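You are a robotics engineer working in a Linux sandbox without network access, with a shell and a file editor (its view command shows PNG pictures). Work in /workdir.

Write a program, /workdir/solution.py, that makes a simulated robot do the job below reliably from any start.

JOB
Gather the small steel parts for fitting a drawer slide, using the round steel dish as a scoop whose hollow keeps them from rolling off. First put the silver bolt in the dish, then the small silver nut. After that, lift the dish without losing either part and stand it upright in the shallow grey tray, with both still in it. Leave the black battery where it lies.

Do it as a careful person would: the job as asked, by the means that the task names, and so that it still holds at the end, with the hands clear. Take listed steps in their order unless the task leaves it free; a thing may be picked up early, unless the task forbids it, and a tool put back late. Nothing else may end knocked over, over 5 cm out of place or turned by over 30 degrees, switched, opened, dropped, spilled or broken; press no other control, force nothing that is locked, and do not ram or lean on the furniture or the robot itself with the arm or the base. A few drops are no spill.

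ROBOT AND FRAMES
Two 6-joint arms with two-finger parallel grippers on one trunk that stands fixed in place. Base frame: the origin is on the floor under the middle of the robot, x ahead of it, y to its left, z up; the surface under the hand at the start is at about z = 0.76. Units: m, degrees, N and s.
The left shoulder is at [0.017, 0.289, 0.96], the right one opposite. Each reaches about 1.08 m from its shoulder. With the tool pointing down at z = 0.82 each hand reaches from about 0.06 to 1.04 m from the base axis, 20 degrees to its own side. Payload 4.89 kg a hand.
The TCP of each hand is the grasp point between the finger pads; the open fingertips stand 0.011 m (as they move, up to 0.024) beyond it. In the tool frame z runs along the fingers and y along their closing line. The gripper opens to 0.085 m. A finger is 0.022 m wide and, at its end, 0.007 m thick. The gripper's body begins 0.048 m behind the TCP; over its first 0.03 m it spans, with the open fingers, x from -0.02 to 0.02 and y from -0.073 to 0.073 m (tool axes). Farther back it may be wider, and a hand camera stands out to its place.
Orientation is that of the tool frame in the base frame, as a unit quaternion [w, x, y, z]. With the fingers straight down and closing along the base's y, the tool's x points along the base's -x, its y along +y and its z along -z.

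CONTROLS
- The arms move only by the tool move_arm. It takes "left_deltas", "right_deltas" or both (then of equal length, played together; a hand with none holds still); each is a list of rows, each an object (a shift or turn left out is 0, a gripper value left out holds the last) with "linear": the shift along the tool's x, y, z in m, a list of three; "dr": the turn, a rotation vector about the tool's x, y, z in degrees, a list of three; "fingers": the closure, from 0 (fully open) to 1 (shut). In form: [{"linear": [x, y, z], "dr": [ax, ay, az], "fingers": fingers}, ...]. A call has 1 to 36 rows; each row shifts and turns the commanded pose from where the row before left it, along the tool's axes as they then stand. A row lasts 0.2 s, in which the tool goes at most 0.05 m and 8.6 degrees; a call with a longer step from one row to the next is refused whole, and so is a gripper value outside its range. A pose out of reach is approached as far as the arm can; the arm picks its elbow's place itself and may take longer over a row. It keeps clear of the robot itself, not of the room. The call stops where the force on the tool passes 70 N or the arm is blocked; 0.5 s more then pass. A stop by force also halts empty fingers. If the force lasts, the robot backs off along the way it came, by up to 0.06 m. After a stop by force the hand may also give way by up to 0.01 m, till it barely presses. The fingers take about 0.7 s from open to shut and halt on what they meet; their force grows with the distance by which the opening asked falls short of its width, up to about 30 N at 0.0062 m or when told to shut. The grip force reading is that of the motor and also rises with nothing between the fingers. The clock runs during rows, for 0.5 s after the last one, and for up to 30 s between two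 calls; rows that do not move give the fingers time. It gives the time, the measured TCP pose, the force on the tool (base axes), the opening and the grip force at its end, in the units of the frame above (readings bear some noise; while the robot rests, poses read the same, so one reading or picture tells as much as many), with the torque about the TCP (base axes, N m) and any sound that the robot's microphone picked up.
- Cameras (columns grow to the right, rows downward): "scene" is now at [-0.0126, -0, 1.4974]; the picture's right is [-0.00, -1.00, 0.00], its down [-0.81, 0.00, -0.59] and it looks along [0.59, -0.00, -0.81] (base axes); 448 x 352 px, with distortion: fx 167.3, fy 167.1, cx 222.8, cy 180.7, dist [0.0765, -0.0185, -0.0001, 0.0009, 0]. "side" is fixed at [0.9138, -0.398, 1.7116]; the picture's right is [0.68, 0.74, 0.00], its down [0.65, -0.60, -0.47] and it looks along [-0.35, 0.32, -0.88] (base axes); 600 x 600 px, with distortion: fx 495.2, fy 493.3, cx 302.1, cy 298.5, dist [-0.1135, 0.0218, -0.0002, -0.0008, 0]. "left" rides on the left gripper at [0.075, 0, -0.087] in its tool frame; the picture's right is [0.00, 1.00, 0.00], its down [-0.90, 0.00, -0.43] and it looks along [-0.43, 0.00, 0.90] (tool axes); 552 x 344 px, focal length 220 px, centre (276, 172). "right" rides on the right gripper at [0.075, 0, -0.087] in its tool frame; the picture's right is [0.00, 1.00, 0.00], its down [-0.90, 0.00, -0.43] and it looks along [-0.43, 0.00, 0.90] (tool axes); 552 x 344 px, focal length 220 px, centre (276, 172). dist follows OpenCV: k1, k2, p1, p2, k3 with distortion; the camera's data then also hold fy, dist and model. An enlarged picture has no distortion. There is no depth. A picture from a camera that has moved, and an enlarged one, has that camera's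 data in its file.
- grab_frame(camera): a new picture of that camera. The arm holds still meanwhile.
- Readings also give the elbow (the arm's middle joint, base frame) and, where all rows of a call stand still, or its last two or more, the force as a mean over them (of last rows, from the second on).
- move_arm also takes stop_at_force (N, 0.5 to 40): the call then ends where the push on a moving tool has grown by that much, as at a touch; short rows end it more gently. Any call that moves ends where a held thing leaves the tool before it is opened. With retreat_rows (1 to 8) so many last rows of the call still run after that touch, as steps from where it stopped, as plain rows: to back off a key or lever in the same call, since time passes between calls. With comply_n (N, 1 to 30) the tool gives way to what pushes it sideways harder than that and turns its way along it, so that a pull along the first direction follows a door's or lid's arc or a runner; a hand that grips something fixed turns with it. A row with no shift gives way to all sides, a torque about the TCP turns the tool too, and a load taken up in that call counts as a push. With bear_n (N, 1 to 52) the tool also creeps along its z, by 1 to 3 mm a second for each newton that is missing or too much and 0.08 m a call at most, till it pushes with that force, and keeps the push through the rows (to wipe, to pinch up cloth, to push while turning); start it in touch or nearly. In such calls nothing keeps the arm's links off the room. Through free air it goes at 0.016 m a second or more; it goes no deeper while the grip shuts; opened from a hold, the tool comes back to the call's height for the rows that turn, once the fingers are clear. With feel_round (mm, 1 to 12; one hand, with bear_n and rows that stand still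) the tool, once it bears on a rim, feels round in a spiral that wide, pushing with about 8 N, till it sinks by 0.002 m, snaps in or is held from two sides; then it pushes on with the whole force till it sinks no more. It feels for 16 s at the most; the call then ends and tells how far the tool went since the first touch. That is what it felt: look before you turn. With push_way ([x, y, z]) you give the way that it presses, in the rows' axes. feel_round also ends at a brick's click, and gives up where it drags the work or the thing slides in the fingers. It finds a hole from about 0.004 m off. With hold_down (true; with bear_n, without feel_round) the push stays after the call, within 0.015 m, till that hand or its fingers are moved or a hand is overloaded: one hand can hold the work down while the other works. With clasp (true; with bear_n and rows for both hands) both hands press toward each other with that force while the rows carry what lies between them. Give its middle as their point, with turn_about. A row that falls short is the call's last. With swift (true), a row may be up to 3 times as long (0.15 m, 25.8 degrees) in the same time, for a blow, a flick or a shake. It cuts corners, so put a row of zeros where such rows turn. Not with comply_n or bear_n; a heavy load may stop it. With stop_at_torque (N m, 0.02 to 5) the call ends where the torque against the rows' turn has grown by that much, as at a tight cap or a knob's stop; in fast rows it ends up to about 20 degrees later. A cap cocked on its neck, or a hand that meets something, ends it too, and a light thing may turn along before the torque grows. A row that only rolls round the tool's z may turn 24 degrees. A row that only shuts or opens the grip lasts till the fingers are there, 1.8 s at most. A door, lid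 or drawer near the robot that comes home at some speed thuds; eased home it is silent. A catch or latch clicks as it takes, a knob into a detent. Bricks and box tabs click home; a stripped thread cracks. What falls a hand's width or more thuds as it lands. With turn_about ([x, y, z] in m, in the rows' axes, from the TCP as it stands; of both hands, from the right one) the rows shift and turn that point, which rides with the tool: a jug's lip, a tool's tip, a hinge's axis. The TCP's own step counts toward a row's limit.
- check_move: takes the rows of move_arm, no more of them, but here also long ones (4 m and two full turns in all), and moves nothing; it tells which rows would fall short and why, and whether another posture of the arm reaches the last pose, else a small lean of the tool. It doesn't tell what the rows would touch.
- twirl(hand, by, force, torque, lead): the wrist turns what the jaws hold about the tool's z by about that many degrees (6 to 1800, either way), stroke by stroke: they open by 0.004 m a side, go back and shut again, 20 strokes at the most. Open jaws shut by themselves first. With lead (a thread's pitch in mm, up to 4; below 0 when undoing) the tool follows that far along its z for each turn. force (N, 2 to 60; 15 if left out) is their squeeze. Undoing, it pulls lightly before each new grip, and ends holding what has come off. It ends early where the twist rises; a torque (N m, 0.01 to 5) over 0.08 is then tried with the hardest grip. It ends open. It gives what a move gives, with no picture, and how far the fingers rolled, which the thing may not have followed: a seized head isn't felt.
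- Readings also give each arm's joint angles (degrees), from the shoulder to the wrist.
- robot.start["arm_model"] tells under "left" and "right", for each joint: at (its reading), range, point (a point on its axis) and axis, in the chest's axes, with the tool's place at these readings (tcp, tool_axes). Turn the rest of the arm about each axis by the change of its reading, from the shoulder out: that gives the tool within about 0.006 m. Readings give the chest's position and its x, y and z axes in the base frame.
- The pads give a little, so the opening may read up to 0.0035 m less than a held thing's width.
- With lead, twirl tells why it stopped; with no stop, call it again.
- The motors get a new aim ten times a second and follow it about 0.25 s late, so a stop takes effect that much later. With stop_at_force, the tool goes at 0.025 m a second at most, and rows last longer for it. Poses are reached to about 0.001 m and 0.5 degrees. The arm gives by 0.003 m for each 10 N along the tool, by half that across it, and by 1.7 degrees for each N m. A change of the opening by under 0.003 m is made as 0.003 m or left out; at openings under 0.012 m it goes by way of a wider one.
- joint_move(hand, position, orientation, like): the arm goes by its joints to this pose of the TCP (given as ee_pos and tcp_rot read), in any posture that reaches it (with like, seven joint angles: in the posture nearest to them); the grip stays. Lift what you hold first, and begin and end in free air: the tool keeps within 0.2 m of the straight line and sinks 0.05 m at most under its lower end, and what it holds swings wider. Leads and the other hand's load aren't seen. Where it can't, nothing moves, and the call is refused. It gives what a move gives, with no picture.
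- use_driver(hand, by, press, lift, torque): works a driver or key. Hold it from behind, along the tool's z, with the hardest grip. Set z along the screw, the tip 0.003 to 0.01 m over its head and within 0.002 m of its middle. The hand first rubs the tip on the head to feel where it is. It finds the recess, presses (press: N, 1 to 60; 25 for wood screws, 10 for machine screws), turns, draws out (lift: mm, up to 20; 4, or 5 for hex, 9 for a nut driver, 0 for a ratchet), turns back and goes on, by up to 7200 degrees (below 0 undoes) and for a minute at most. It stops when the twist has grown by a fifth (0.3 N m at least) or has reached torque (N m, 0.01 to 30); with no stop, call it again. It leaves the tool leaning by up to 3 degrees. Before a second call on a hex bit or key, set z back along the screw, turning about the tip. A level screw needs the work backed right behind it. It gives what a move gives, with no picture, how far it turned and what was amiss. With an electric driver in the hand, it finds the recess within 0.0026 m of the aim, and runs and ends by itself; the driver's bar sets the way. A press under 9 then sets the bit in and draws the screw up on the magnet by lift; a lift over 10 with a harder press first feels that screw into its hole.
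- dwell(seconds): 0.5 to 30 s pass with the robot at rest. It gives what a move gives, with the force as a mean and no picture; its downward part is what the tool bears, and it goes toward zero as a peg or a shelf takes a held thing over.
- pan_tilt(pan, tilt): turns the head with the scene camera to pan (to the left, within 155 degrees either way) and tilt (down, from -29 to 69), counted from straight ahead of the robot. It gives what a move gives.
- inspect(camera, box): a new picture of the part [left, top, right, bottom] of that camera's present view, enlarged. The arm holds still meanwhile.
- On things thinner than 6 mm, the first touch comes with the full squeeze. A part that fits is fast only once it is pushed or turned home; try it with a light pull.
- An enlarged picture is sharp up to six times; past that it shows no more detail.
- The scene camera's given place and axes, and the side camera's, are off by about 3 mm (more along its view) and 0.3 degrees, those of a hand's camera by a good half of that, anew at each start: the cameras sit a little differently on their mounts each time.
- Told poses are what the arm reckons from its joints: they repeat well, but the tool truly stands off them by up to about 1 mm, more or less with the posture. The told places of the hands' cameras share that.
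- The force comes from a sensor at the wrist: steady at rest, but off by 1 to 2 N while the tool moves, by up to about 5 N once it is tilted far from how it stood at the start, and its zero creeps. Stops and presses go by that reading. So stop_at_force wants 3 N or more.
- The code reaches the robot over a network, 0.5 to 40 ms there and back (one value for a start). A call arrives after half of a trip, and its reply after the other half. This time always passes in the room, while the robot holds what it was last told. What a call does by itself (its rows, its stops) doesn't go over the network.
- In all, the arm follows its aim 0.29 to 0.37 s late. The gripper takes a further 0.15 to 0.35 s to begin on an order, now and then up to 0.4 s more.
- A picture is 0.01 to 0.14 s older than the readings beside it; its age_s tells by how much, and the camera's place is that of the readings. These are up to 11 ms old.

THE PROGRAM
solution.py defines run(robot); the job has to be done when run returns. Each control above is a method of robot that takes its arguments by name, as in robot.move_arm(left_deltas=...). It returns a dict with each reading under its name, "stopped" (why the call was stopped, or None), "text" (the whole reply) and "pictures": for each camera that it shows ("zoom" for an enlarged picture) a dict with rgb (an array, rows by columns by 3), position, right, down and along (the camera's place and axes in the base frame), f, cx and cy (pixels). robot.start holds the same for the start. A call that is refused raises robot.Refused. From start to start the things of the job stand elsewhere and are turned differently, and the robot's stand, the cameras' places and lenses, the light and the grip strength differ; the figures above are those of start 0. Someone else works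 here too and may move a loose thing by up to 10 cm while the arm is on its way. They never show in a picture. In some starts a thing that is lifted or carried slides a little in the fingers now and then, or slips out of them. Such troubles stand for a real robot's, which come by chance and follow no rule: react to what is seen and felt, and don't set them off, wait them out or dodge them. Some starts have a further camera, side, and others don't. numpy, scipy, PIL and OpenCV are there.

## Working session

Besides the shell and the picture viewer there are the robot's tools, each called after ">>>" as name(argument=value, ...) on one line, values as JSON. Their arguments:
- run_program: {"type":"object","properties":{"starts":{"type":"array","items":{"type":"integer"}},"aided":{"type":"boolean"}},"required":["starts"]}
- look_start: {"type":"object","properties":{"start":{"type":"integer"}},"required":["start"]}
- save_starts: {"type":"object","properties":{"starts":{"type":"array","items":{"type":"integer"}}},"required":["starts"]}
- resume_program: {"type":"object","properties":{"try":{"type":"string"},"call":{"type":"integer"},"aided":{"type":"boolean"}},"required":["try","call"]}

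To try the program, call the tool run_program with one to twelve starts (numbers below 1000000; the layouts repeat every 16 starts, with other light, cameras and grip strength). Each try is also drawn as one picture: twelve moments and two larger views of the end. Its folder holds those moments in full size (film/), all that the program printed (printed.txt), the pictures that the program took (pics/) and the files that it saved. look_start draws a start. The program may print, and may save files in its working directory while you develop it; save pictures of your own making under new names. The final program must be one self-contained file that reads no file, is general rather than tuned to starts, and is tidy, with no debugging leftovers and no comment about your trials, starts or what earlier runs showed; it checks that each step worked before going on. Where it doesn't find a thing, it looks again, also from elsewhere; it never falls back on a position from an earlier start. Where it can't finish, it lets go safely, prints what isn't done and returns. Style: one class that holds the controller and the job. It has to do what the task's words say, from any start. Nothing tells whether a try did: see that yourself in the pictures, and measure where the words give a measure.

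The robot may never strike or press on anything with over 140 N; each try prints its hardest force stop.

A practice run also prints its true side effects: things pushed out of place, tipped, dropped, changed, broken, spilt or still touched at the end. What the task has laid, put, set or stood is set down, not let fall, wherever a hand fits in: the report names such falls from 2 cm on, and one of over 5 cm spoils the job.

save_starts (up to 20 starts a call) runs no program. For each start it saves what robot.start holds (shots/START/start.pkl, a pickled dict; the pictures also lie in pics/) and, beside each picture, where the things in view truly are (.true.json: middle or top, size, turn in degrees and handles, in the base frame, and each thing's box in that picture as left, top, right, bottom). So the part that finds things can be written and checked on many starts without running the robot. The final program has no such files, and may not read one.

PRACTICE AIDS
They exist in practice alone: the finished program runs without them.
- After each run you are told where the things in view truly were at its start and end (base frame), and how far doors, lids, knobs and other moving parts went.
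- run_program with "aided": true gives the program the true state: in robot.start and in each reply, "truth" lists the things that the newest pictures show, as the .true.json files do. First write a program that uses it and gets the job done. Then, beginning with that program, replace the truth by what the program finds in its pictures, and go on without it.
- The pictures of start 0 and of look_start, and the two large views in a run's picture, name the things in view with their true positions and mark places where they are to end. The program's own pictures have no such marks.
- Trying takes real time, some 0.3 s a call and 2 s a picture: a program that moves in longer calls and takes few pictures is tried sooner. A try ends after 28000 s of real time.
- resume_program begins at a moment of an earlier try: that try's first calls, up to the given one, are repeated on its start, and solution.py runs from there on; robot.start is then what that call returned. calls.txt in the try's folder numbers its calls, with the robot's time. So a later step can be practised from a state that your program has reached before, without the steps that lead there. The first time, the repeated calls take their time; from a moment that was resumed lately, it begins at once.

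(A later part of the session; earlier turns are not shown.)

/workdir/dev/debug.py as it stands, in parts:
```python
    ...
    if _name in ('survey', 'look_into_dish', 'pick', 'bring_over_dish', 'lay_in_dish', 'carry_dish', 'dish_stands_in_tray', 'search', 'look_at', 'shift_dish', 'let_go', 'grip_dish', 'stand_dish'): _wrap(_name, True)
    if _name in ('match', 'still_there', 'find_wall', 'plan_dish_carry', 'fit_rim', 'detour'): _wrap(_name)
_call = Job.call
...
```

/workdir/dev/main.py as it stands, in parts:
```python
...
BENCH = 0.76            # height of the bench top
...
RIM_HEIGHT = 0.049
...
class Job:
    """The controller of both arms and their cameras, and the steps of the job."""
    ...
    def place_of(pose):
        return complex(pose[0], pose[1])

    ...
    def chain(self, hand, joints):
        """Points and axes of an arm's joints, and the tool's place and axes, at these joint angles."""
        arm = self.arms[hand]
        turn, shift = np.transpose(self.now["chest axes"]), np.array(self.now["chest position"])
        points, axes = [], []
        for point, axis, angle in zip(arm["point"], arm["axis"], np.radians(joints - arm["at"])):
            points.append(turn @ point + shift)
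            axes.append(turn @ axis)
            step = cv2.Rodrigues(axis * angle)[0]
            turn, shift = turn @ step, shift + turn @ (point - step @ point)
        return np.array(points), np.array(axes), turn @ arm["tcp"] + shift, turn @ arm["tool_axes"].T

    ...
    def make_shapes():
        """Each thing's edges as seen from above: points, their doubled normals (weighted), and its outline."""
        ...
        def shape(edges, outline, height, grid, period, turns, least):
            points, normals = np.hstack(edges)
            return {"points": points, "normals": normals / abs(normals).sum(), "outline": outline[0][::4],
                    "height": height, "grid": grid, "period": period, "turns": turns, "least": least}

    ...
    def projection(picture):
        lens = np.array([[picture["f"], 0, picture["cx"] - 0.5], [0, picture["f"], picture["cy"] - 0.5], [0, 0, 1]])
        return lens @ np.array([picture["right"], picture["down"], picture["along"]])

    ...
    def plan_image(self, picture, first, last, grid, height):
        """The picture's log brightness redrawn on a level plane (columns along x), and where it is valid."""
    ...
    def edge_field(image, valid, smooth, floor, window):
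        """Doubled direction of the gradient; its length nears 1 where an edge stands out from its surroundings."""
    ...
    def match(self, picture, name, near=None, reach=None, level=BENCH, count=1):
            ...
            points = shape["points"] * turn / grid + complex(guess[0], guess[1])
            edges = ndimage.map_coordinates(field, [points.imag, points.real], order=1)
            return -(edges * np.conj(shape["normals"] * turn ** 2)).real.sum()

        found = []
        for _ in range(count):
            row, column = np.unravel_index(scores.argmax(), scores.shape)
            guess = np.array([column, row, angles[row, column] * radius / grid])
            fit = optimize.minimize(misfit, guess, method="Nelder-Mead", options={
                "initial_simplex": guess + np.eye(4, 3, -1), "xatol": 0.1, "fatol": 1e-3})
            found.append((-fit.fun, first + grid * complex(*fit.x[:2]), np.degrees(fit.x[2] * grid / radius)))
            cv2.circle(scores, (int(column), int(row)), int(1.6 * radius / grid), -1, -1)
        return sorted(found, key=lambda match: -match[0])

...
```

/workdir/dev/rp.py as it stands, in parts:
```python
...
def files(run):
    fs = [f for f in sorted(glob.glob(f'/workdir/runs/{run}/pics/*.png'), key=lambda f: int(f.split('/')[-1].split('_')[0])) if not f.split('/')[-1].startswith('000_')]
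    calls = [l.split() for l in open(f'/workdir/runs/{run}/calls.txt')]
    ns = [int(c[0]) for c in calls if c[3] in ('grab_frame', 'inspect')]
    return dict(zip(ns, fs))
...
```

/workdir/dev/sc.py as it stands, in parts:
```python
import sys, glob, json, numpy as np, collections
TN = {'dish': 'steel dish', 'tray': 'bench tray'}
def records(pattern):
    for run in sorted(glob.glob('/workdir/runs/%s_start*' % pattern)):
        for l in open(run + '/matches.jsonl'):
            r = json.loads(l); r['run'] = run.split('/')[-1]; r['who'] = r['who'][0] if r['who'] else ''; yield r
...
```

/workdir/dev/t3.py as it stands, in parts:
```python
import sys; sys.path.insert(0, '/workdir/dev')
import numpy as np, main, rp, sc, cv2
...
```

View /workdir/v/a.png

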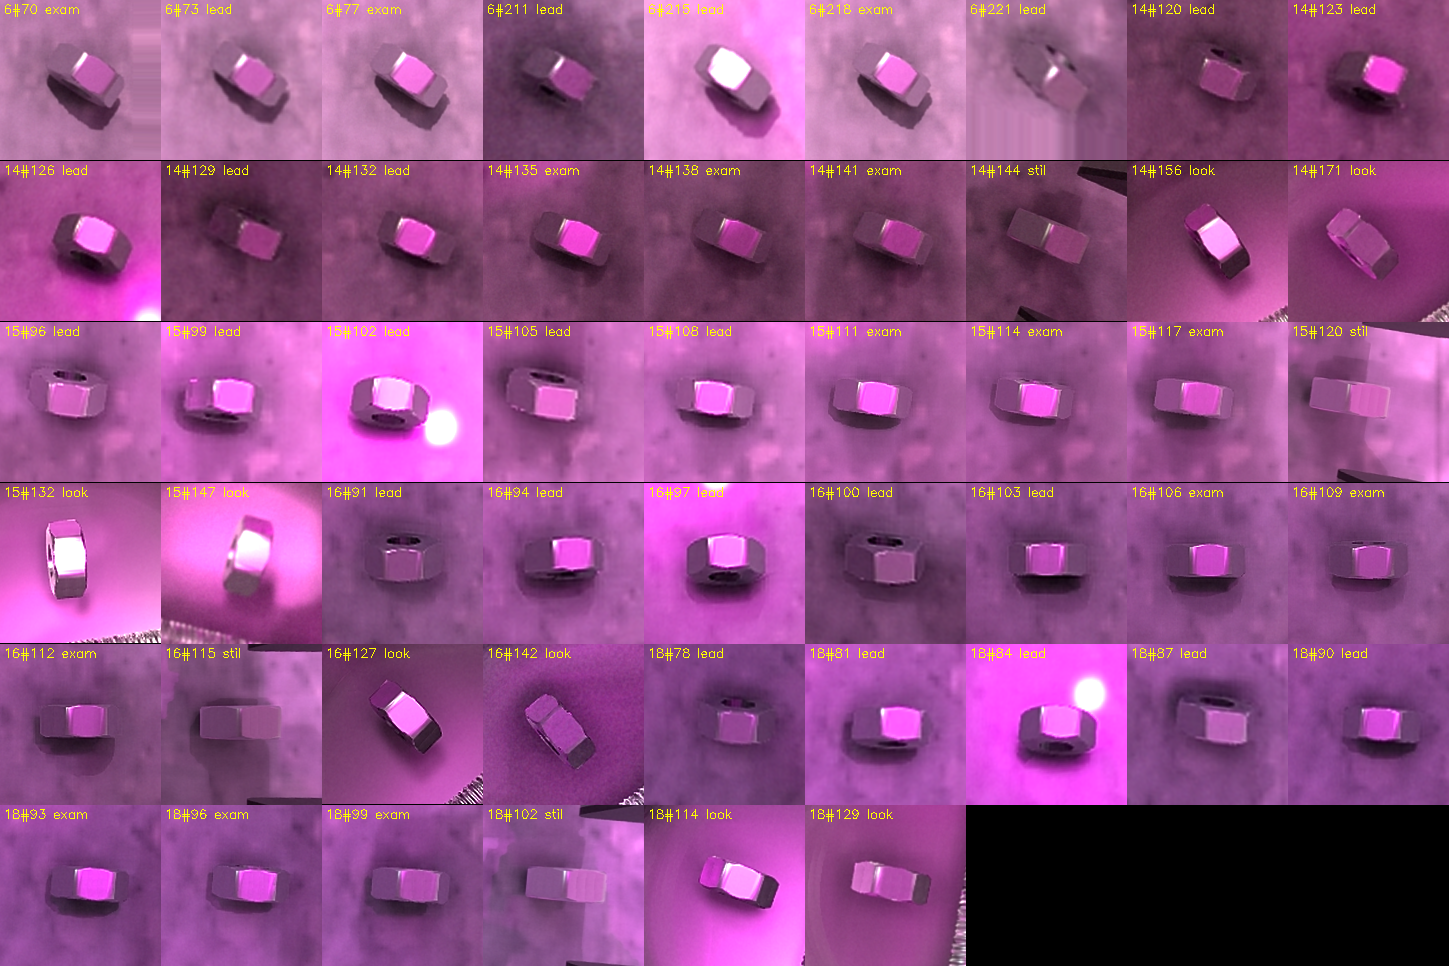

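```bash
cd /workdir && nproc && cat > dev/t4.py <<'E'
import sys; sys.path.insert(0, '/workdir/dev')
import numpy as np, main, rp, sc, cv2
from scipy import ndimage
J = main.Job.__new__(main.Job); J.shapes = J.make_shapes()
# score of single rectangles as a function of inset and height, at the true tray pose
S = []
for r in sc.records('009'):
    if r['name'] != 'tray' or r['who'] not in ('still_there', 'examine'): continue
    t = r['truth']['bench tray']; at = complex(*t[0][:2])
    p = rp.pic(rp.files(r['run'])[r['n']]); p['opening'] = r['opening']
    grid = 0.0012; first = at - 0.22 - 0.22j; h0 = 0.77
    plan, valid = J.plan_image(p, first, at + 0.22 + 0.22j, grid, h0)
    field = J.edge_field(cv2.GaussianBlur(plan, (0, 0), 0.5), valid, 0, 6, 61)
    cam = complex(*p['position'][:2]); z = p['position'][2]
    M = np.zeros((14, 12))
    for i, h in enumerate(np.arange(-0.002, 0.026, 0.002)):
        for j, ins in enumerate(np.arange(-0.003, 0.009, 0.001)):
            x, y = 0.1 - ins, 0.12 - ins; u = np.linspace(-1, 1, 100)
            pts = np.concatenate([x + 1j * y * u, -x + 1j * y * u, x * u + 1j * y, x * u - 1j * y]); nn = np.repeat([1, 1, -1, -1], 100)
            turn = np.exp(1j * np.radians(t[1])); w = at + pts * turn; a = cam + (w - cam) * (z - h0) / (z - 0.76 - h); q = (a - first) / grid
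            M[i, j] = (ndimage.map_coordinates(field, [q.imag, q.real], order=1) * np.conj(nn * turn ** 2)).real.mean()
    S.append((r['who'], M))
np.set_printoptions(linewidth=200)
for who in ('examine', 'still_there'):
    print(who, 'rows: height -2..24 mm, columns: inset -3..8 mm'); print((100 * np.mean([m for w, m in S if w == who], 0)).round().astype(int))
E
python3 dev/t4.py; grep -h '"bench tray"' -A12 shots/0/pics/*scene.true.json | tr -d ' \n' | cut -c1-400
```

```text
2
examine rows: height -2..24 mm, columns: inset -3..8 mm
[[66 62 58 58 58 51 40 28 19 15 13 13]
 [67 65 60 57 58 55 47 35 24 17 14 14]
 [67 68 63 57 57 57 52 43 30 21 16 14]
 [66 68 67 59 56 57 55 49 37 26 19 16]
 [63 69 69 64 56 56 55 52 45 32 23 18]
 [58 67 71 68 60 56 55 53 49 40 29 22]
 [52 62 70 71 65 56 55 53 50 45 35 26]
 [45 57 67 72 70 61 54 54 51 48 41 32]
 [37 50 62 70 72 67 57 52 52 49 44 37]
 [29 42 56 67 72 70 63 54 51 50 46 41]
 [21 34 48 61 69 71 68 59 51 50 47 43]
 [15 25 39 53 65 70 70 65 55 51 49 44]
 [10 18 31 45 58 67 70 69 60 52 50 46]
 [ 7 13 23 37 50 61 67 70 64 56 51 48]]
still_there rows: height -2..24 mm, columns: inset -3..8 mm
[[13 15 16 17 18 18 17 17 17 16 13 11]
 [11 13 16 18 19 18 18 18 18 16 13 12]
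 [10 11 13 17 19 19 19 19 18 16 14 13]
 [10 11 11 13 17 18 19 19 19 15 14 15]
 [10 11 11 12 14 17 18 19 19 15 14 15]
 [10 11 11 11 13 14 15 18 18 15 15 14]
 [12 12 11 12 13 13 13 15 16 14 14 14]
 [13 13 12 13 14 13 13 14 13 12 13 13]
 [14 14 13 13 15 14 13 13 11 11 12 11]
 [14 16 16 15 16 15 14 13 10  9 10 10]
 [14 15 16 18 19 16 15 13 11  8  8  8]
 [12 14 16 19 21 20 17 14 12  9  7  7]
 [ 7 11 14 17 20 21 20 17 14 10  7  6]
 [ 5  7  9 14 18 19 20 19 17 12  8  6]]
{"time_s":0.0,"things":[{"name":"bolt","centre":[0.58,-0.262,0.769],"size":[0.058,0.02,0.017],"yaw":-144.0,"tilt":0,"foot_top_z":[0.76,0.777],"box":[265,168,274,177]},{"name":"steeldish","centre":[0.743,-0.215,0.784],"size":[0.132,0.129,0.049],"yaw":-171.0,"tilt":0,"foot_top_z":[0.76,0.809],"box":[247,140,270,159]},{"name":"nut","centre":[0.647,-0.382,0.764],"size":[0.019,0.016,0.008],"yaw":150.0,
```

```bash
cd /workdir && cp dev/main.py dev/main_v2.py && cat > dev/m2.py <<'E'
"""prototype of the second matcher"""
import sys; sys.path.insert(0, '/workdir/dev')
import numpy as np, cv2
from scipy import fft, ndimage, optimize
import main_v2 as main
from main_v2 import BENCH, RIM_HEIGHT
O = dict(hp=0, flank=0, wout=1.0, wstreak=0.5, floor=6, top=2.0, rfloor=1.5)
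class M(main.Job):
    def __init__(self): self.shapes = self.make_shapes()
    @staticmethod
    def make_shapes():
        def line(start, end, height, weight=1.0):
            count = int(abs(end - start) / 0.0005) + 1
            points = start + (end - start) * (np.arange(count) + 0.5) / count
            return np.array([points, np.full(count, -weight * ((end - start) / abs(end - start)) ** 2), np.full(count, height)])
        def polygon(corners, height, weight=1.0):
            return np.hstack([line(start, end, height, weight) for start, end in zip(corners, np.roll(corners, -1))])
        def oblong(x, y, height, weight=1.0, middle=0):
            return polygon(middle + x * np.array([1, -1, -1, 1]) + 1j * y * np.array([1, 1, -1, -1]), height, weight)
        def ring(radius, height, weight=1.0):
            normals = np.exp(1j * np.arange(0, 2 * np.pi, 0.0005 / radius))
            return np.array([radius * normals, weight * normals ** 2, np.full(len(normals), height)])
        def layer(edges, weight=1.0):
            edges = np.hstack(edges); edges[1] *= weight / abs(edges[1]).sum(); return edges
        def form(layers, grid, period, turns, least=1):
            return dict(layers=layers, grid=grid, period=period, turns=turns, least=least)
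        hexagon = polygon(0.0096 * np.exp(1j * np.pi / 3 * np.arange(6)), 0.007)
        thread = [line(x - 0.0045j, x + 0.0045j, 0.011) for x in np.arange(-0.028, 0.021, 0.001)]
        shank = [line(-0.029 + 1j * y, 0.0225 + 1j * y, 0.008) for y in (-0.005, 0.005)] + [line(-0.029 - 0.004j, -0.029 + 0.004j, 0.008, 2)]
        head = [line(x - 0.009j, x + 0.009j, 0.013, 2) for x in (0.0225, 0.029)]
        cell = [line(-0.025 + 1j * y, 0.025 + 1j * y, 0.007) for y in (-0.007, 0.007)]
        bands = [line(x - 0.005j, x + 0.005j, 0.011, 3) for x in (-0.024, 0.013, 0.024)]
        w = O['wout']
        return {
            "nut": [form([layer([ring(0.0042, 0.007, 2), hexagon])], 0.0005, 60, 4)],
            "edge": [form([layer([oblong(0.0045, 0.004, 0.016, O['top']), oblong(0.0095, 0.004, 0.010)])], 0.0005, 180, 12)],
            "bolt": [form([layer(shank + head, w / (1 + w)), layer(thread, 1 / (1 + w))], 0.0012, 360, 60)],
            "battery": [form([layer(cell + bands)], 0.001, 360, 60)],
            "dish": [form([layer([ring(0.0645, RIM_HEIGHT), ring(0.060, RIM_HEIGHT)])], 0.0012, 360, 1)],
            "tray": [form([layer([oblong(0.098, 0.118, 0.021), oblong(0.098, 0.118, 0.002)])], 0.002, 180, 90)],
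        }
    def fields_for(self, picture, form, first, last, height):
        grid = form["grid"]
        if len(form["layers"]) == 1:
            plan, valid = self.plan_image(picture, first, last, grid, height)
            if O['hp']: plan = plan - cv2.GaussianBlur(plan, (0, 0), O['hp'])
            return [self.edge_field(cv2.GaussianBlur(plan, (0, 0), 0.5), valid, 0, O['floor'], 61)]
        plan, valid = self.plan_image(picture, first, last, grid / 3, height)
        grey = plan.mean(2)
        ridges = self.edge_field(grey - cv2.GaussianBlur(grey, (0, 0), 1.2), valid, 1.5, O['rfloor'], 151)
        edges = self.edge_field(cv2.GaussianBlur(plan, (0, 0), O.get('es', 1.2)), valid, 0, O['floor'], 151)
        streaks = self.edge_field(cv2.GaussianBlur(grey, (0, 0), 2), valid, 2, 3, 151) if O['wstreak'] else 0
        return [ndimage.gaussian_filter(field, 1)[::3, ::3] for field in (edges, ridges - O['wstreak'] * streaks)]
    def match(self, picture, name, near=None, reach=None, level=BENCH, count=1):
        form = self.shapes[name][0]
        grid, layers = form["grid"], form["layers"]
        height, radius = level + layers[0][2].real.mean(), abs(layers[0][0]).max()
        eye, eye_height = self.place_of(picture["position"]), picture["position"][2]
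        rows, columns = picture["rgb"].shape[:2]
        rays = np.linalg.solve(self.projection(picture), [[0, columns, 0, columns], [0, 0, rows, rows], [1] * 4]).T
        ground = picture["position"][:2] + rays[:, :2] * (height - eye_height) / np.minimum(rays[:, 2:], -0.3)
        low, high = np.maximum(ground.min(0), [0.2, -0.8]), np.minimum(ground.max(0), [1.2, 0.8])
        if near is not None:
            low = np.maximum(low, np.array([near.real, near.imag]) - reach - 1.2 * radius)
            high = np.minimum(high, np.array([near.real, near.imag]) + reach + 1.2 * radius)
        if (high - low).min() < radius:
            return []
        first, last = complex(*low), complex(*high)
        fields = self.fields_for(picture, form, first, last, height)
        def placed(at, angle):
            turn = np.exp(1j * angle)
            return [((eye + (at + points * turn - eye) * (eye_height - height) / (eye_height - level - heights.real) - at) / grid, normals * turn ** 2) for points, normals, heights in layers]
        middle = (first + last) / 2 if near is None else near
        size = [fft.next_fast_len(length + int(1.2 * radius / grid) + 2) for length in fields[0].shape]
        spectra = [fft.fft2(ndimage.gaussian_filter(field, 0.8), size) for field in fields]
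        scores, angles = np.full(fields[0].shape, -1, np.float32), np.zeros(fields[0].shape)
        for angle in np.radians(np.linspace(0, form["period"], form["turns"], endpoint=False)):
            total = 0
            for spectrum, (points, normals) in zip(spectra, placed(middle, angle)):
                kernel = np.zeros(size, np.complex64); points = np.round(points)
                np.add.at(kernel, (points.imag.astype(int) % size[0], points.real.astype(int) % size[1]), normals)
                total = total + spectrum * np.conj(fft.fft2(kernel))
            score = fft.ifft2(total).real[:scores.shape[0], :scores.shape[1]]
            angles[score > scores] = angle
            scores = np.maximum(scores, score).astype(np.float32)
        if near is not None:
            row, column = np.indices(scores.shape)
            scores[abs(first + grid * (column + 1j * row) - near) > reach] = -1
        def misfit(guess):
            cell = complex(guess[0], guess[1])
            return -sum((ndimage.map_coordinates(field, [(points + cell).imag, (points + cell).real], order=1) * np.conj(normals)).real.sum()
                        for field, (points, normals) in zip(fields, placed(first + grid * cell, guess[2] * grid / radius)))
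        found = []
        for _ in range(count):
            row, column = np.unravel_index(scores.argmax(), scores.shape)
            guess = np.array([column, row, angles[row, column] * radius / grid])
            fit = optimize.minimize(misfit, guess, method="Nelder-Mead", options={"initial_simplex": guess + np.eye(4, 3, -1), "xatol": 0.1, "fatol": 1e-3})
            found.append((-fit.fun, first + grid * complex(*fit.x[:2]), np.degrees(fit.x[2] * grid / radius)))
            cv2.circle(scores, (int(column), int(row)), int(1.6 * radius / grid), -1, -1)
        return sorted(found, key=lambda match: -match[0])
E
cat > dev/t5.py <<'E'
import os; os.environ['OMP_NUM_THREADS'] = os.environ['OPENBLAS_NUM_THREADS'] = '1'
import sys; sys.path.insert(0, '/workdir/dev')
import numpy as np, rp, sc, m2, collections, functools, time, cv2
from multiprocessing import Pool
cv2.setNumThreads(1)
files = functools.cache(rp.files)
def job(a):
    r, name, opts = a; m2.O.update(opts); J = m2.M()
    p = rp.pic(files(r['run'])[r['n']]); p['opening'] = r['opening']
    near = complex(*r['near']) if r['near'] else None
    reach = 0.12 if r['who'] == 'still_there' and name in sc.TN else r['reach']
    return J.match(p, name, near, reach, r['level'], 2 if near is None or name in sc.TN else 1)
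def ev(name, opts, whos=None, pats=('009', '010'), step=1):
    src = 'nut' if name == 'edge' else name
    R = [r for pat in pats for r in sc.records(pat) if r['name'] == src and r['who'] != 'scene' and (not whos or r['who'] in whos)]
    def near_truth(r):
        t = r['truth'].get(sc.TN.get(src, src))
        return t and any(np.hypot(x - t[0][0], y - t[0][1]) < 0.03 for s, x, y, _ in r['res'])
    R = [r for i, r in enumerate(R) if r['who'] != 'leads' or near_truth(r) or i % step == 0]
    t0 = time.time()
    with Pool(2) as P: res = P.map(job, [(r, name, opts) for r in R])
    T = collections.defaultdict(list); F = collections.defaultdict(list)
    for r, rs in zip(R, res):
        t = r['truth'].get(sc.TN.get(src, src))
        for s, at, yaw in rs:
            d = abs(at - complex(*t[0][:2])) if t else 9
            ok = d < (0.03 if name in sc.TN else 0.015)
            if ok and src == 'nut' and (abs(t[2] - 90) < 30) != (name == 'edge'): T['other form'].append((round(s, 2), r['run'][9:], r['n'], 0, 0)); continue
            per = {'nut': 60, 'edge': 180, 'bolt': 360, 'battery': 180, 'dish': 1, 'tray': 180}[name]
            (T if ok else F)[r['who']].append((round(s, 2), r['run'][9:], r['n'], round(d * 1000, 1), round((yaw - t[1] + per / 2) % per - per / 2) if t else 0))
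    print('==', name, opts, '%.0fs' % (time.time() - t0))
    for k in sorted(set(T) | set(F)):
        t = sorted(T[k]); f = sorted(F[k])[::-1]
        if k == 'other form': print('  other form', t[-3:]); continue
        print('  %-8s n=%d' % (k[:8], len(t)), 'err', np.median([x[3] for x in t]) if t else 0, max([x[3] for x in t] + [0]), 'ang', sorted(abs(x[4]) for x in t)[-3:], 'med', t[len(t) // 2][0] if t else 0, '| low', ' '.join('%s:%s#%s' % x[:3] for x in t[:4]), '| FP', ' '.join('%s:%s#%s' % x[:3] for x in f[:4]))
if __name__ == '__main__':
    exec(sys.argv[1])
E
python3 dev/t5.py "
for hp in (0, 3, 1.5):
    ev('nut', dict(hp=hp), step=3); ev('edge', dict(hp=hp), step=3)
ev('tray', {}); ev('bolt', {}, step=3)
"
```

```text
== nut {'hp': 0} 5s
  examine  n=45 err 1.9 4.0 ang [2, 2, 2] med 0.81 | low 0.7:6#55 0.7:9#57 0.7:9#90 0.71:6#13 | FP 0.31:6#138 0.24:6#296 0.23:6#115 0.2:9#38
  leads    n=27 err 2.0 5.2 ang [1, 1, 2] med 0.79 | low 0.36:16#23 0.65:1#7 0.66:21#19 0.67:6#7 | FP 0.51:10#32 0.48:6#118 0.48:26#32 0.48:15#99
  look_int n=22 err 1.95 3.9 ang [27, 28, 29] med 0.72 | low 0.54:7#117 0.56:4#125 0.58:11#116 0.65:11#99 | FP 0.25:19#71 0.25:11#78 0.24:1#29 0.23:6#31
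  other form [(np.float64(0.44), '6', 215, 0, 0), (np.float64(0.44), '6', 218, 0, 0), (np.float64(0.47), '18', 114, 0, 0)]
  still_th n=12 err 2.55 4.6 ang [2, 3, 3] med 0.67 | low 0.35:6#58 0.46:9#93 0.47:4#93 0.55:3#63 | FP 0.15:8#78
== edge {'hp': 0} 7s
  examine  n=15 err 2.8 3.4 ang [2, 2, 8] med 0.6 | low 0.29:6#70 0.52:14#141 0.57:14#138 0.59:6#77 | FP 0.38:18#15 0.36:2#15 0.3:6#208 0.29:6#309
  leads    n=25 err 3.0 12.2 ang [7, 7, 88] med 0.47 | low 0.26:6#221 0.37:6#211 0.38:14#120 0.38:16#91 | FP 0.43:3#6 0.42:19#6 0.4:1#7 0.4:0#28
  look_int n=8 err 2.8 3.8 ang [1, 2, 2] med 0.6 | low 0.45:14#171 0.47:15#147 0.5:16#142 0.58:15#132 | FP 0.44:7#80 0.36:16#74 0.35:19#71 0.34:9#87
  other form [(np.float64(0.37), '5', 81, 0, 0), (np.float64(0.37), '5', 97, 0, 0), (np.float64(0.37), '8', 109, 0, 0)]
  still_th n=4 err 7.15 11.8 ang [0, 1, 1] med 0.52 | low 0.5:18#102 0.51:16#115 0.52:15#120 0.56:14#144 | FP 0.27:6#58 0.21:8#78
== nut {'hp': 3} 5s
  examine  n=45 err 1.9 4.0 ang [1, 2, 2] med 0.77 | low 0.65:15#81 0.67:21#22 0.67:6#55 0.67:9#57 | FP 0.31:6#138 0.19:6#115 0.18:9#29 0.16:6#283
  leads    n=27 err 2.0 5.1 ang [1, 2, 2] med 0.76 | low 0.35:16#23 0.56:21#19 0.58:1#7 0.6:6#7 | FP 0.47:15#99 0.45:15#6 0.44:10#32 0.43:6#118
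  look_int n=22 err 1.95 4.0 ang [22, 25, 29] med 0.71 | low 0.54:11#116 0.57:4#125 0.58:7#117 0.61:10#116 | FP 0.28:9#87 0.28:10#78 0.27:18#61 0.26:16#74
  other form [(np.float64(0.4), '15', 132, 0, 0), (np.float64(0.41), '16', 127, 0, 0), (np.float64(0.41), '18', 114, 0, 0)]
  still_th n=12 err 2.45 4.5 ang [3, 3, 4] med 0.59 | low 0.32:6#58 0.43:9#93 0.45:4#93 0.5:3#63 | FP 0.14:8#78
== edge {'hp': 3} 7s
  examine  n=15 err 2.7 6.1 ang [2, 3, 9] med 0.57 | low 0.29:6#70 0.48:14#141 0.56:14#135 0.56:6#77 | FP 0.29:6#208 0.29:18#15 0.25:6#283 0.24:2#15
  leads    n=24 err 3.0 3.8 ang [6, 7, 8] med 0.47 | low 0.29:6#221 0.32:14#120 0.34:6#211 0.4:14#123 | FP 0.42:6#141 0.4:3#6 0.39:0#28 0.38:19#6
  look_int n=8 err 2.8 3.9 ang [1, 1, 2] med 0.58 | low 0.44:16#142 0.46:14#171 0.53:15#147 0.57:16#127 | FP 0.43:4#108 0.42:9#87 0.41:15#75 0.37:5#97
  other form [(np.float64(0.38), '16', 29, 0, 0), (np.float64(0.38), '18', 18, 0, 0), (np.float64(0.38), '26', 32, 0, 0)]
  still_th n=4 err 7.45 11.8 ang [0, 1, 1] med 0.53 | low 0.49:15#120 0.5:18#102 0.53:16#115 0.57:14#144 | FP 0.23:9#93 0.2:8#78
== nut {'hp': 1.5} 5s
  examine  n=45 err 2.0 3.9 ang [2, 19, 24] med 0.72 | low 0.6:15#81 0.61:21#22 0.61:21#61 0.61:6#55 | FP 0.27:6#138 0.16:6#115 0.15:18#15 0.14:9#29
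  leads    n=27 err 2.0 5.1 ang [2, 3, 5] med 0.71 | low 0.33:16#23 0.5:21#19 0.51:1#7 0.54:8#45 | FP 0.41:15#99 0.41:15#6 0.39:9#47 0.38:10#32
  look_int n=22 err 1.95 4.0 ang [3, 28, 28] med 0.68 | low 0.51:11#116 0.56:4#125 0.56:7#117 0.57:10#116 | FP 0.3:18#61 0.28:16#74 0.28:14#103 0.27:4#87
  other form [(np.float64(0.37), '6', 215, 0, 0), (np.float64(0.38), '15', 102, 0, 0), (np.float64(0.38), '16', 97, 0, 0)]
  still_th n=12 err 2.55 4.5 ang [2, 3, 4] med 0.56 | low 0.34:6#58 0.42:9#93 0.44:4#93 0.49:3#63 | FP 0.12:8#78
== edge {'hp': 1.5} 7s
  examine  n=15 err 2.8 6.0 ang [8, 9, 9] med 0.54 | low 0.25:6#70 0.41:14#141 0.48:14#135 0.51:18#96 | FP 0.29:18#15 0.28:6#144 0.27:6#208 0.23:6#309
  leads    n=24 err 3.05 4.1 ang [8, 8, 9] med 0.46 | low 0.2:6#221 0.28:14#120 0.33:6#211 0.36:16#100 | FP 0.4:19#6 0.4:10#32 0.39:26#32 0.39:21#7
  look_int n=8 err 2.65 4.0 ang [2, 2, 5] med 0.57 | low 0.39:16#142 0.43:14#171 0.48:15#147 0.55:14#156 | FP 0.46:9#108 0.44:9#87 0.41:4#108 0.4:18#61
  other form [(np.float64(0.39), '5', 81, 0, 0), (np.float64(0.4), '4', 90, 0, 0), (np.float64(0.4), '5', 97, 0, 0)]
  still_th n=4 err 4.9 7.9 ang [0, 1, 1] med 0.56 | low 0.52:18#102 0.53:16#115 0.56:15#120 0.57:14#144 | FP 0.18:8#78
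== tray {} 18s
  examine  n=46 err 2.4 5.8 ang [1, 1, 1] med 0.75 | low 0.66:8#127 0.67:5#99 0.68:19#33 0.69:12#12 | FP 0.04:8#14 0.04:4#27 0.03:9#15 0.03:26#15
  leads    n=10 err 9.45 28.2 ang [1, 89, 90] med 0.46 | low 0.19:6#26 0.21:6#20 0.35:3#19 0.37:19#19 | FP 0.77:12#5 0.71:11#5 0.55:15#5 0.49:0#5
  still_th n=14 err 3.35 28.6 ang [1, 84, 87] med 0.26 | low 0.19:10#110 0.2:11#110 0.21:0#91 0.21:16#136 | FP 0.16:9#119 0.16:5#91 0.04:4#119 0.02:7#111
== bolt {} 13s
  examine  n=56 err 2.25 5.2 ang [180, 180, 180] med 0.61 | low 0.45:2#143 0.46:2#38 0.49:18#44 0.49:2#243 | FP 0.21:0#24 0.21:0#21 0.17:19#45 0.16:14#15
  leads    n=34 err 3.05 14.5 ang [180, 180, 180] med 0.51 | low 0.13:0#6 0.15:14#76 0.16:16#44 0.16:7#26 | FP 0.29:9#7 0.29:8#6 0.29:5#7 0.28:2#222
  look_int n=51 err 2.2 4.1 ang [179, 180, 180] med 0.6 | low 0.44:15#75 0.44:2#211 0.45:7#117 0.47:11#116 | FP 0.23:7#58 0.22:26#41 0.22:21#39 0.21:6#31
  still_th n=23 err 3.0 9.7 ang [179, 179, 180] med 0.34 | low 0.2:2#152 0.2:2#158 0.26:18#48 0.29:9#66 | FP 0.13:10#47 0.1:19#42 0.1:14#70 0.07:16#38
```

```bash
cd /workdir && python3 - <<'E'
s=open('dev/m2.py').read()
s=s.replace('''"nut": [form([layer([ring(0.0042, 0.007, 2), hexagon])], 0.0005, 60, 4)],''','''"nut": [form([layer([ring(0.0042, 0.007, 2), hexagon, ring(O.get('fr', 0.0063), 0.007, -O['flank'])])], 0.0005, 60, 4)],''')
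open('dev/m2.py','w').write(s)
E
python3 dev/t5.py "
for fr, fl in ((0.0063, 1), (0.002, 2), (0.013, 0.5), (0.013, 1)):
    ev('nut', dict(hp=0, fr=fr, flank=fl), step=2)
for o in (dict(wout=1, wstreak=0), dict(wout=0.6, wstreak=0.5), dict(wout=1, wstreak=0.5, rfloor=0.7), dict(wout=1, wstreak=0.25, rfloor=0.7, floor=4)):
    ev('bolt', dict(dict(rfloor=1.5, floor=6), **o), step=3)
" | grep -v other
```

```text
== nut {'hp': 0, 'fr': 0.0063, 'flank': 1} 6s
  examine  n=45 err 1.9 3.9 ang [1, 2, 2] med 0.6 | low 0.52:6#55 0.53:6#13 0.53:9#57 0.53:9#90 | FP 0.2:6#138 0.17:6#96 0.17:6#83 0.15:9#38
  leads    n=27 err 2.0 5.2 ang [1, 1, 1] med 0.58 | low 0.27:16#23 0.47:1#7 0.48:21#19 0.49:6#7 | FP 0.33:10#32 0.3:9#47 0.3:15#6 0.29:9#41
  look_int n=22 err 1.95 4.0 ang [25, 26, 29] med 0.52 | low 0.39:7#117 0.42:4#125 0.43:11#116 0.47:9#125 | FP 0.19:11#78 0.17:7#80 0.17:6#67 0.17:21#58
  still_th n=12 err 2.55 4.5 ang [2, 3, 4] med 0.5 | low 0.26:6#58 0.33:9#93 0.34:4#93 0.41:3#63 | FP 0.12:8#78
== nut {'hp': 0, 'fr': 0.002, 'flank': 2} 7s
  examine  n=45 err 1.9 3.9 ang [1, 1, 1] med 0.64 | low 0.57:15#81 0.59:21#22 0.59:6#13 0.59:6#55 | FP 0.18:9#38 0.18:8#42 0.18:6#283 0.18:6#138
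  leads    n=27 err 2.0 5.2 ang [1, 1, 1] med 0.63 | low 0.28:16#23 0.54:1#7 0.55:6#7 0.56:21#19 | FP 0.4:10#32 0.37:15#99 0.36:15#96 0.36:15#6
  look_int n=22 err 2.0 3.9 ang [27, 28, 29] med 0.57 | low 0.38:7#117 0.43:4#125 0.48:11#116 0.51:9#125 | FP 0.2:7#80 0.2:19#71 0.2:11#78 0.19:16#74
  still_th n=12 err 2.55 4.5 ang [2, 3, 3] med 0.56 | low 0.3:6#58 0.38:9#93 0.41:4#93 0.49:3#63 | FP 0.16:8#78
== nut {'hp': 0, 'fr': 0.013, 'flank': 0.5} 6s
  examine  n=45 err 1.9 3.9 ang [2, 2, 3] med 0.56 | low 0.47:6#13 0.47:6#55 0.48:9#57 0.48:9#90 | FP 0.22:6#138 0.19:6#296 0.16:6#115 0.15:6#83
  leads    n=27 err 1.9 5.2 ang [1, 1, 1] med 0.54 | low 0.24:16#23 0.42:1#7 0.42:21#19 0.44:6#7 | FP 0.37:10#32 0.35:26#32 0.35:15#99 0.34:7#26
  look_int n=22 err 1.95 3.9 ang [25, 27, 29] med 0.5 | low 0.37:7#117 0.41:4#125 0.44:11#116 0.45:9#108 | FP 0.19:11#78 0.18:1#29 0.17:6#31 0.16:19#71
  still_th n=12 err 2.55 4.6 ang [2, 3, 5] med 0.47 | low 0.21:6#58 0.3:9#93 0.32:4#93 0.39:3#63 | FP 0.1:8#78
== nut {'hp': 0, 'fr': 0.013, 'flank': 1} 6s
  examine  n=45 err 1.8 3.9 ang [2, 2, 2] med 0.42 | low 0.34:6#13 0.35:21#22 0.35:21#61 0.35:6#55 | FP 0.17:6#296 0.16:6#138 0.13:6#144 0.12:9#23
  leads    n=27 err 1.9 5.3 ang [1, 1, 1] med 0.41 | low 0.18:16#23 0.28:21#19 0.29:1#7 0.31:6#7 | FP 0.29:10#32 0.28:26#32 0.28:15#99 0.27:6#271
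  look_int n=22 err 1.9 4.0 ang [25, 29, 29] med 0.38 | low 0.29:7#117 0.32:4#125 0.33:3#78 0.33:9#108 | FP 0.16:11#78 0.14:1#29 0.13:9#87 0.13:8#72
  still_th n=12 err 2.55 4.6 ang [3, 3, 5] med 0.35 | low 0.13:6#58 0.21:9#93 0.23:4#93 0.28:5#66 | FP 0.1:8#78
== bolt {'rfloor': 1.5, 'floor': 6, 'wout': 1, 'wstreak': 0} 13s
  examine  n=56 err 2.2 5.5 ang [180, 180, 180] med 0.45 | low 0.32:2#143 0.34:2#38 0.35:15#78 0.35:18#44 | FP 0.26:0#24 0.26:0#21 0.16:19#45 0.13:14#18
  leads    n=28 err 2.25 10.6 ang [180, 180, 180] med 0.38 | low 0.15:14#80 0.2:2#121 0.24:11#22 0.25:10#53 | FP 0.31:5#7 0.28:8#7 0.26:9#7 0.25:2#222
  look_int n=49 err 2.3 13.2 ang [180, 180, 180] med 0.44 | low 0.31:2#211 0.32:15#75 0.32:8#109 0.34:8#72 | FP 0.34:7#101 0.34:7#80 0.17:4#66 0.16:9#60
  still_th n=21 err 3.1 14.0 ang [179, 179, 180] med 0.24 | low 0.17:18#48 0.18:9#66 0.2:3#42 0.2:9#72 | FP 0.14:2#158 0.14:10#47 0.13:2#152 0.12:19#42
== bolt {'rfloor': 1.5, 'floor': 6, 'wout': 0.6, 'wstreak': 0.5} 15s
  examine  n=56 err 2.25 5.3 ang [179, 180, 180] med 0.65 | low 0.44:2#38 0.47:2#143 0.48:18#44 0.5:18#38 | FP 0.2:0#21 0.19:0#24 0.17:14#18 0.15:14#15
  leads    n=34 err 2.9 15.0 ang [180, 180, 180] med 0.53 | low 0.12:0#6 0.14:14#76 0.15:16#44 0.16:7#26 | FP 0.38:10#53 0.31:8#6 0.29:9#7 0.27:5#7
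  look_int n=51 err 2.3 5.5 ang [180, 180, 180] med 0.64 | low 0.44:15#75 0.44:2#211 0.46:7#117 0.48:15#147 | FP 0.25:7#58 0.25:21#39 0.23:6#31 0.23:26#41
  still_th n=23 err 2.7 10.9 ang [179, 179, 179] med 0.35 | low 0.2:2#152 0.2:2#158 0.27:9#66 0.28:18#48 | FP 0.1:19#42 0.1:10#47 0.08:14#70 0.06:16#38
== bolt {'rfloor': 0.7, 'floor': 6, 'wout': 1, 'wstreak': 0.5} 14s
  examine  n=56 err 2.25 5.3 ang [180, 180, 180] med 0.61 | low 0.46:2#143 0.47:2#38 0.49:18#44 0.5:15#78 | FP 0.22:0#21 0.21:0#24 0.18:19#45 0.16:14#15
  leads    n=32 err 2.75 14.6 ang [180, 180, 180] med 0.53 | low 0.16:16#44 0.16:7#26 0.21:14#80 0.33:2#121 | FP 0.3:8#6 0.3:5#7 0.29:9#7 0.28:2#222
  look_int n=51 err 2.2 4.1 ang [180, 180, 180] med 0.6 | low 0.44:2#211 0.45:15#75 0.46:7#117 0.48:11#116 | FP 0.23:7#58 0.23:21#39 0.21:6#31 0.21:3#36
  still_th n=23 err 3.0 9.6 ang [179, 179, 180] med 0.34 | low 0.19:2#158 0.2:2#152 0.26:18#48 0.29:9#66 | FP 0.14:10#47 0.11:19#42 0.11:14#70 0.07:16#38
== bolt {'rfloor': 0.7, 'floor': 4, 'wout': 1, 'wstreak': 0.25} 13s
  examine  n=56 err 2.25 5.3 ang [180, 180, 180] med 0.54 | low 0.4:2#143 0.42:2#38 0.44:18#44 0.44:2#243 | FP 0.25:0#24 0.25:0#21 0.19:19#45 0.16:14#15
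  leads    n=31 err 2.5 10.6 ang [180, 180, 180] med 0.47 | low 0.14:7#26 0.19:14#80 0.27:7#35 0.28:14#77 | FP 0.31:5#7 0.28:9#7 0.28:8#7 0.28:2#222
  look_int n=51 err 2.3 9.3 ang [180, 180, 180] med 0.54 | low 0.39:2#211 0.41:15#75 0.42:7#117 0.43:8#109 | FP 0.2:15#55 0.17:7#58 0.17:21#39 0.16:9#60
  still_th n=23 err 2.7 11.2 ang [179, 179, 180] med 0.31 | low 0.17:2#152 0.17:2#158 0.23:18#48 0.25:9#66 | FP 0.15:10#47 0.12:19#42 0.12:14#70 0.08:16#38
```

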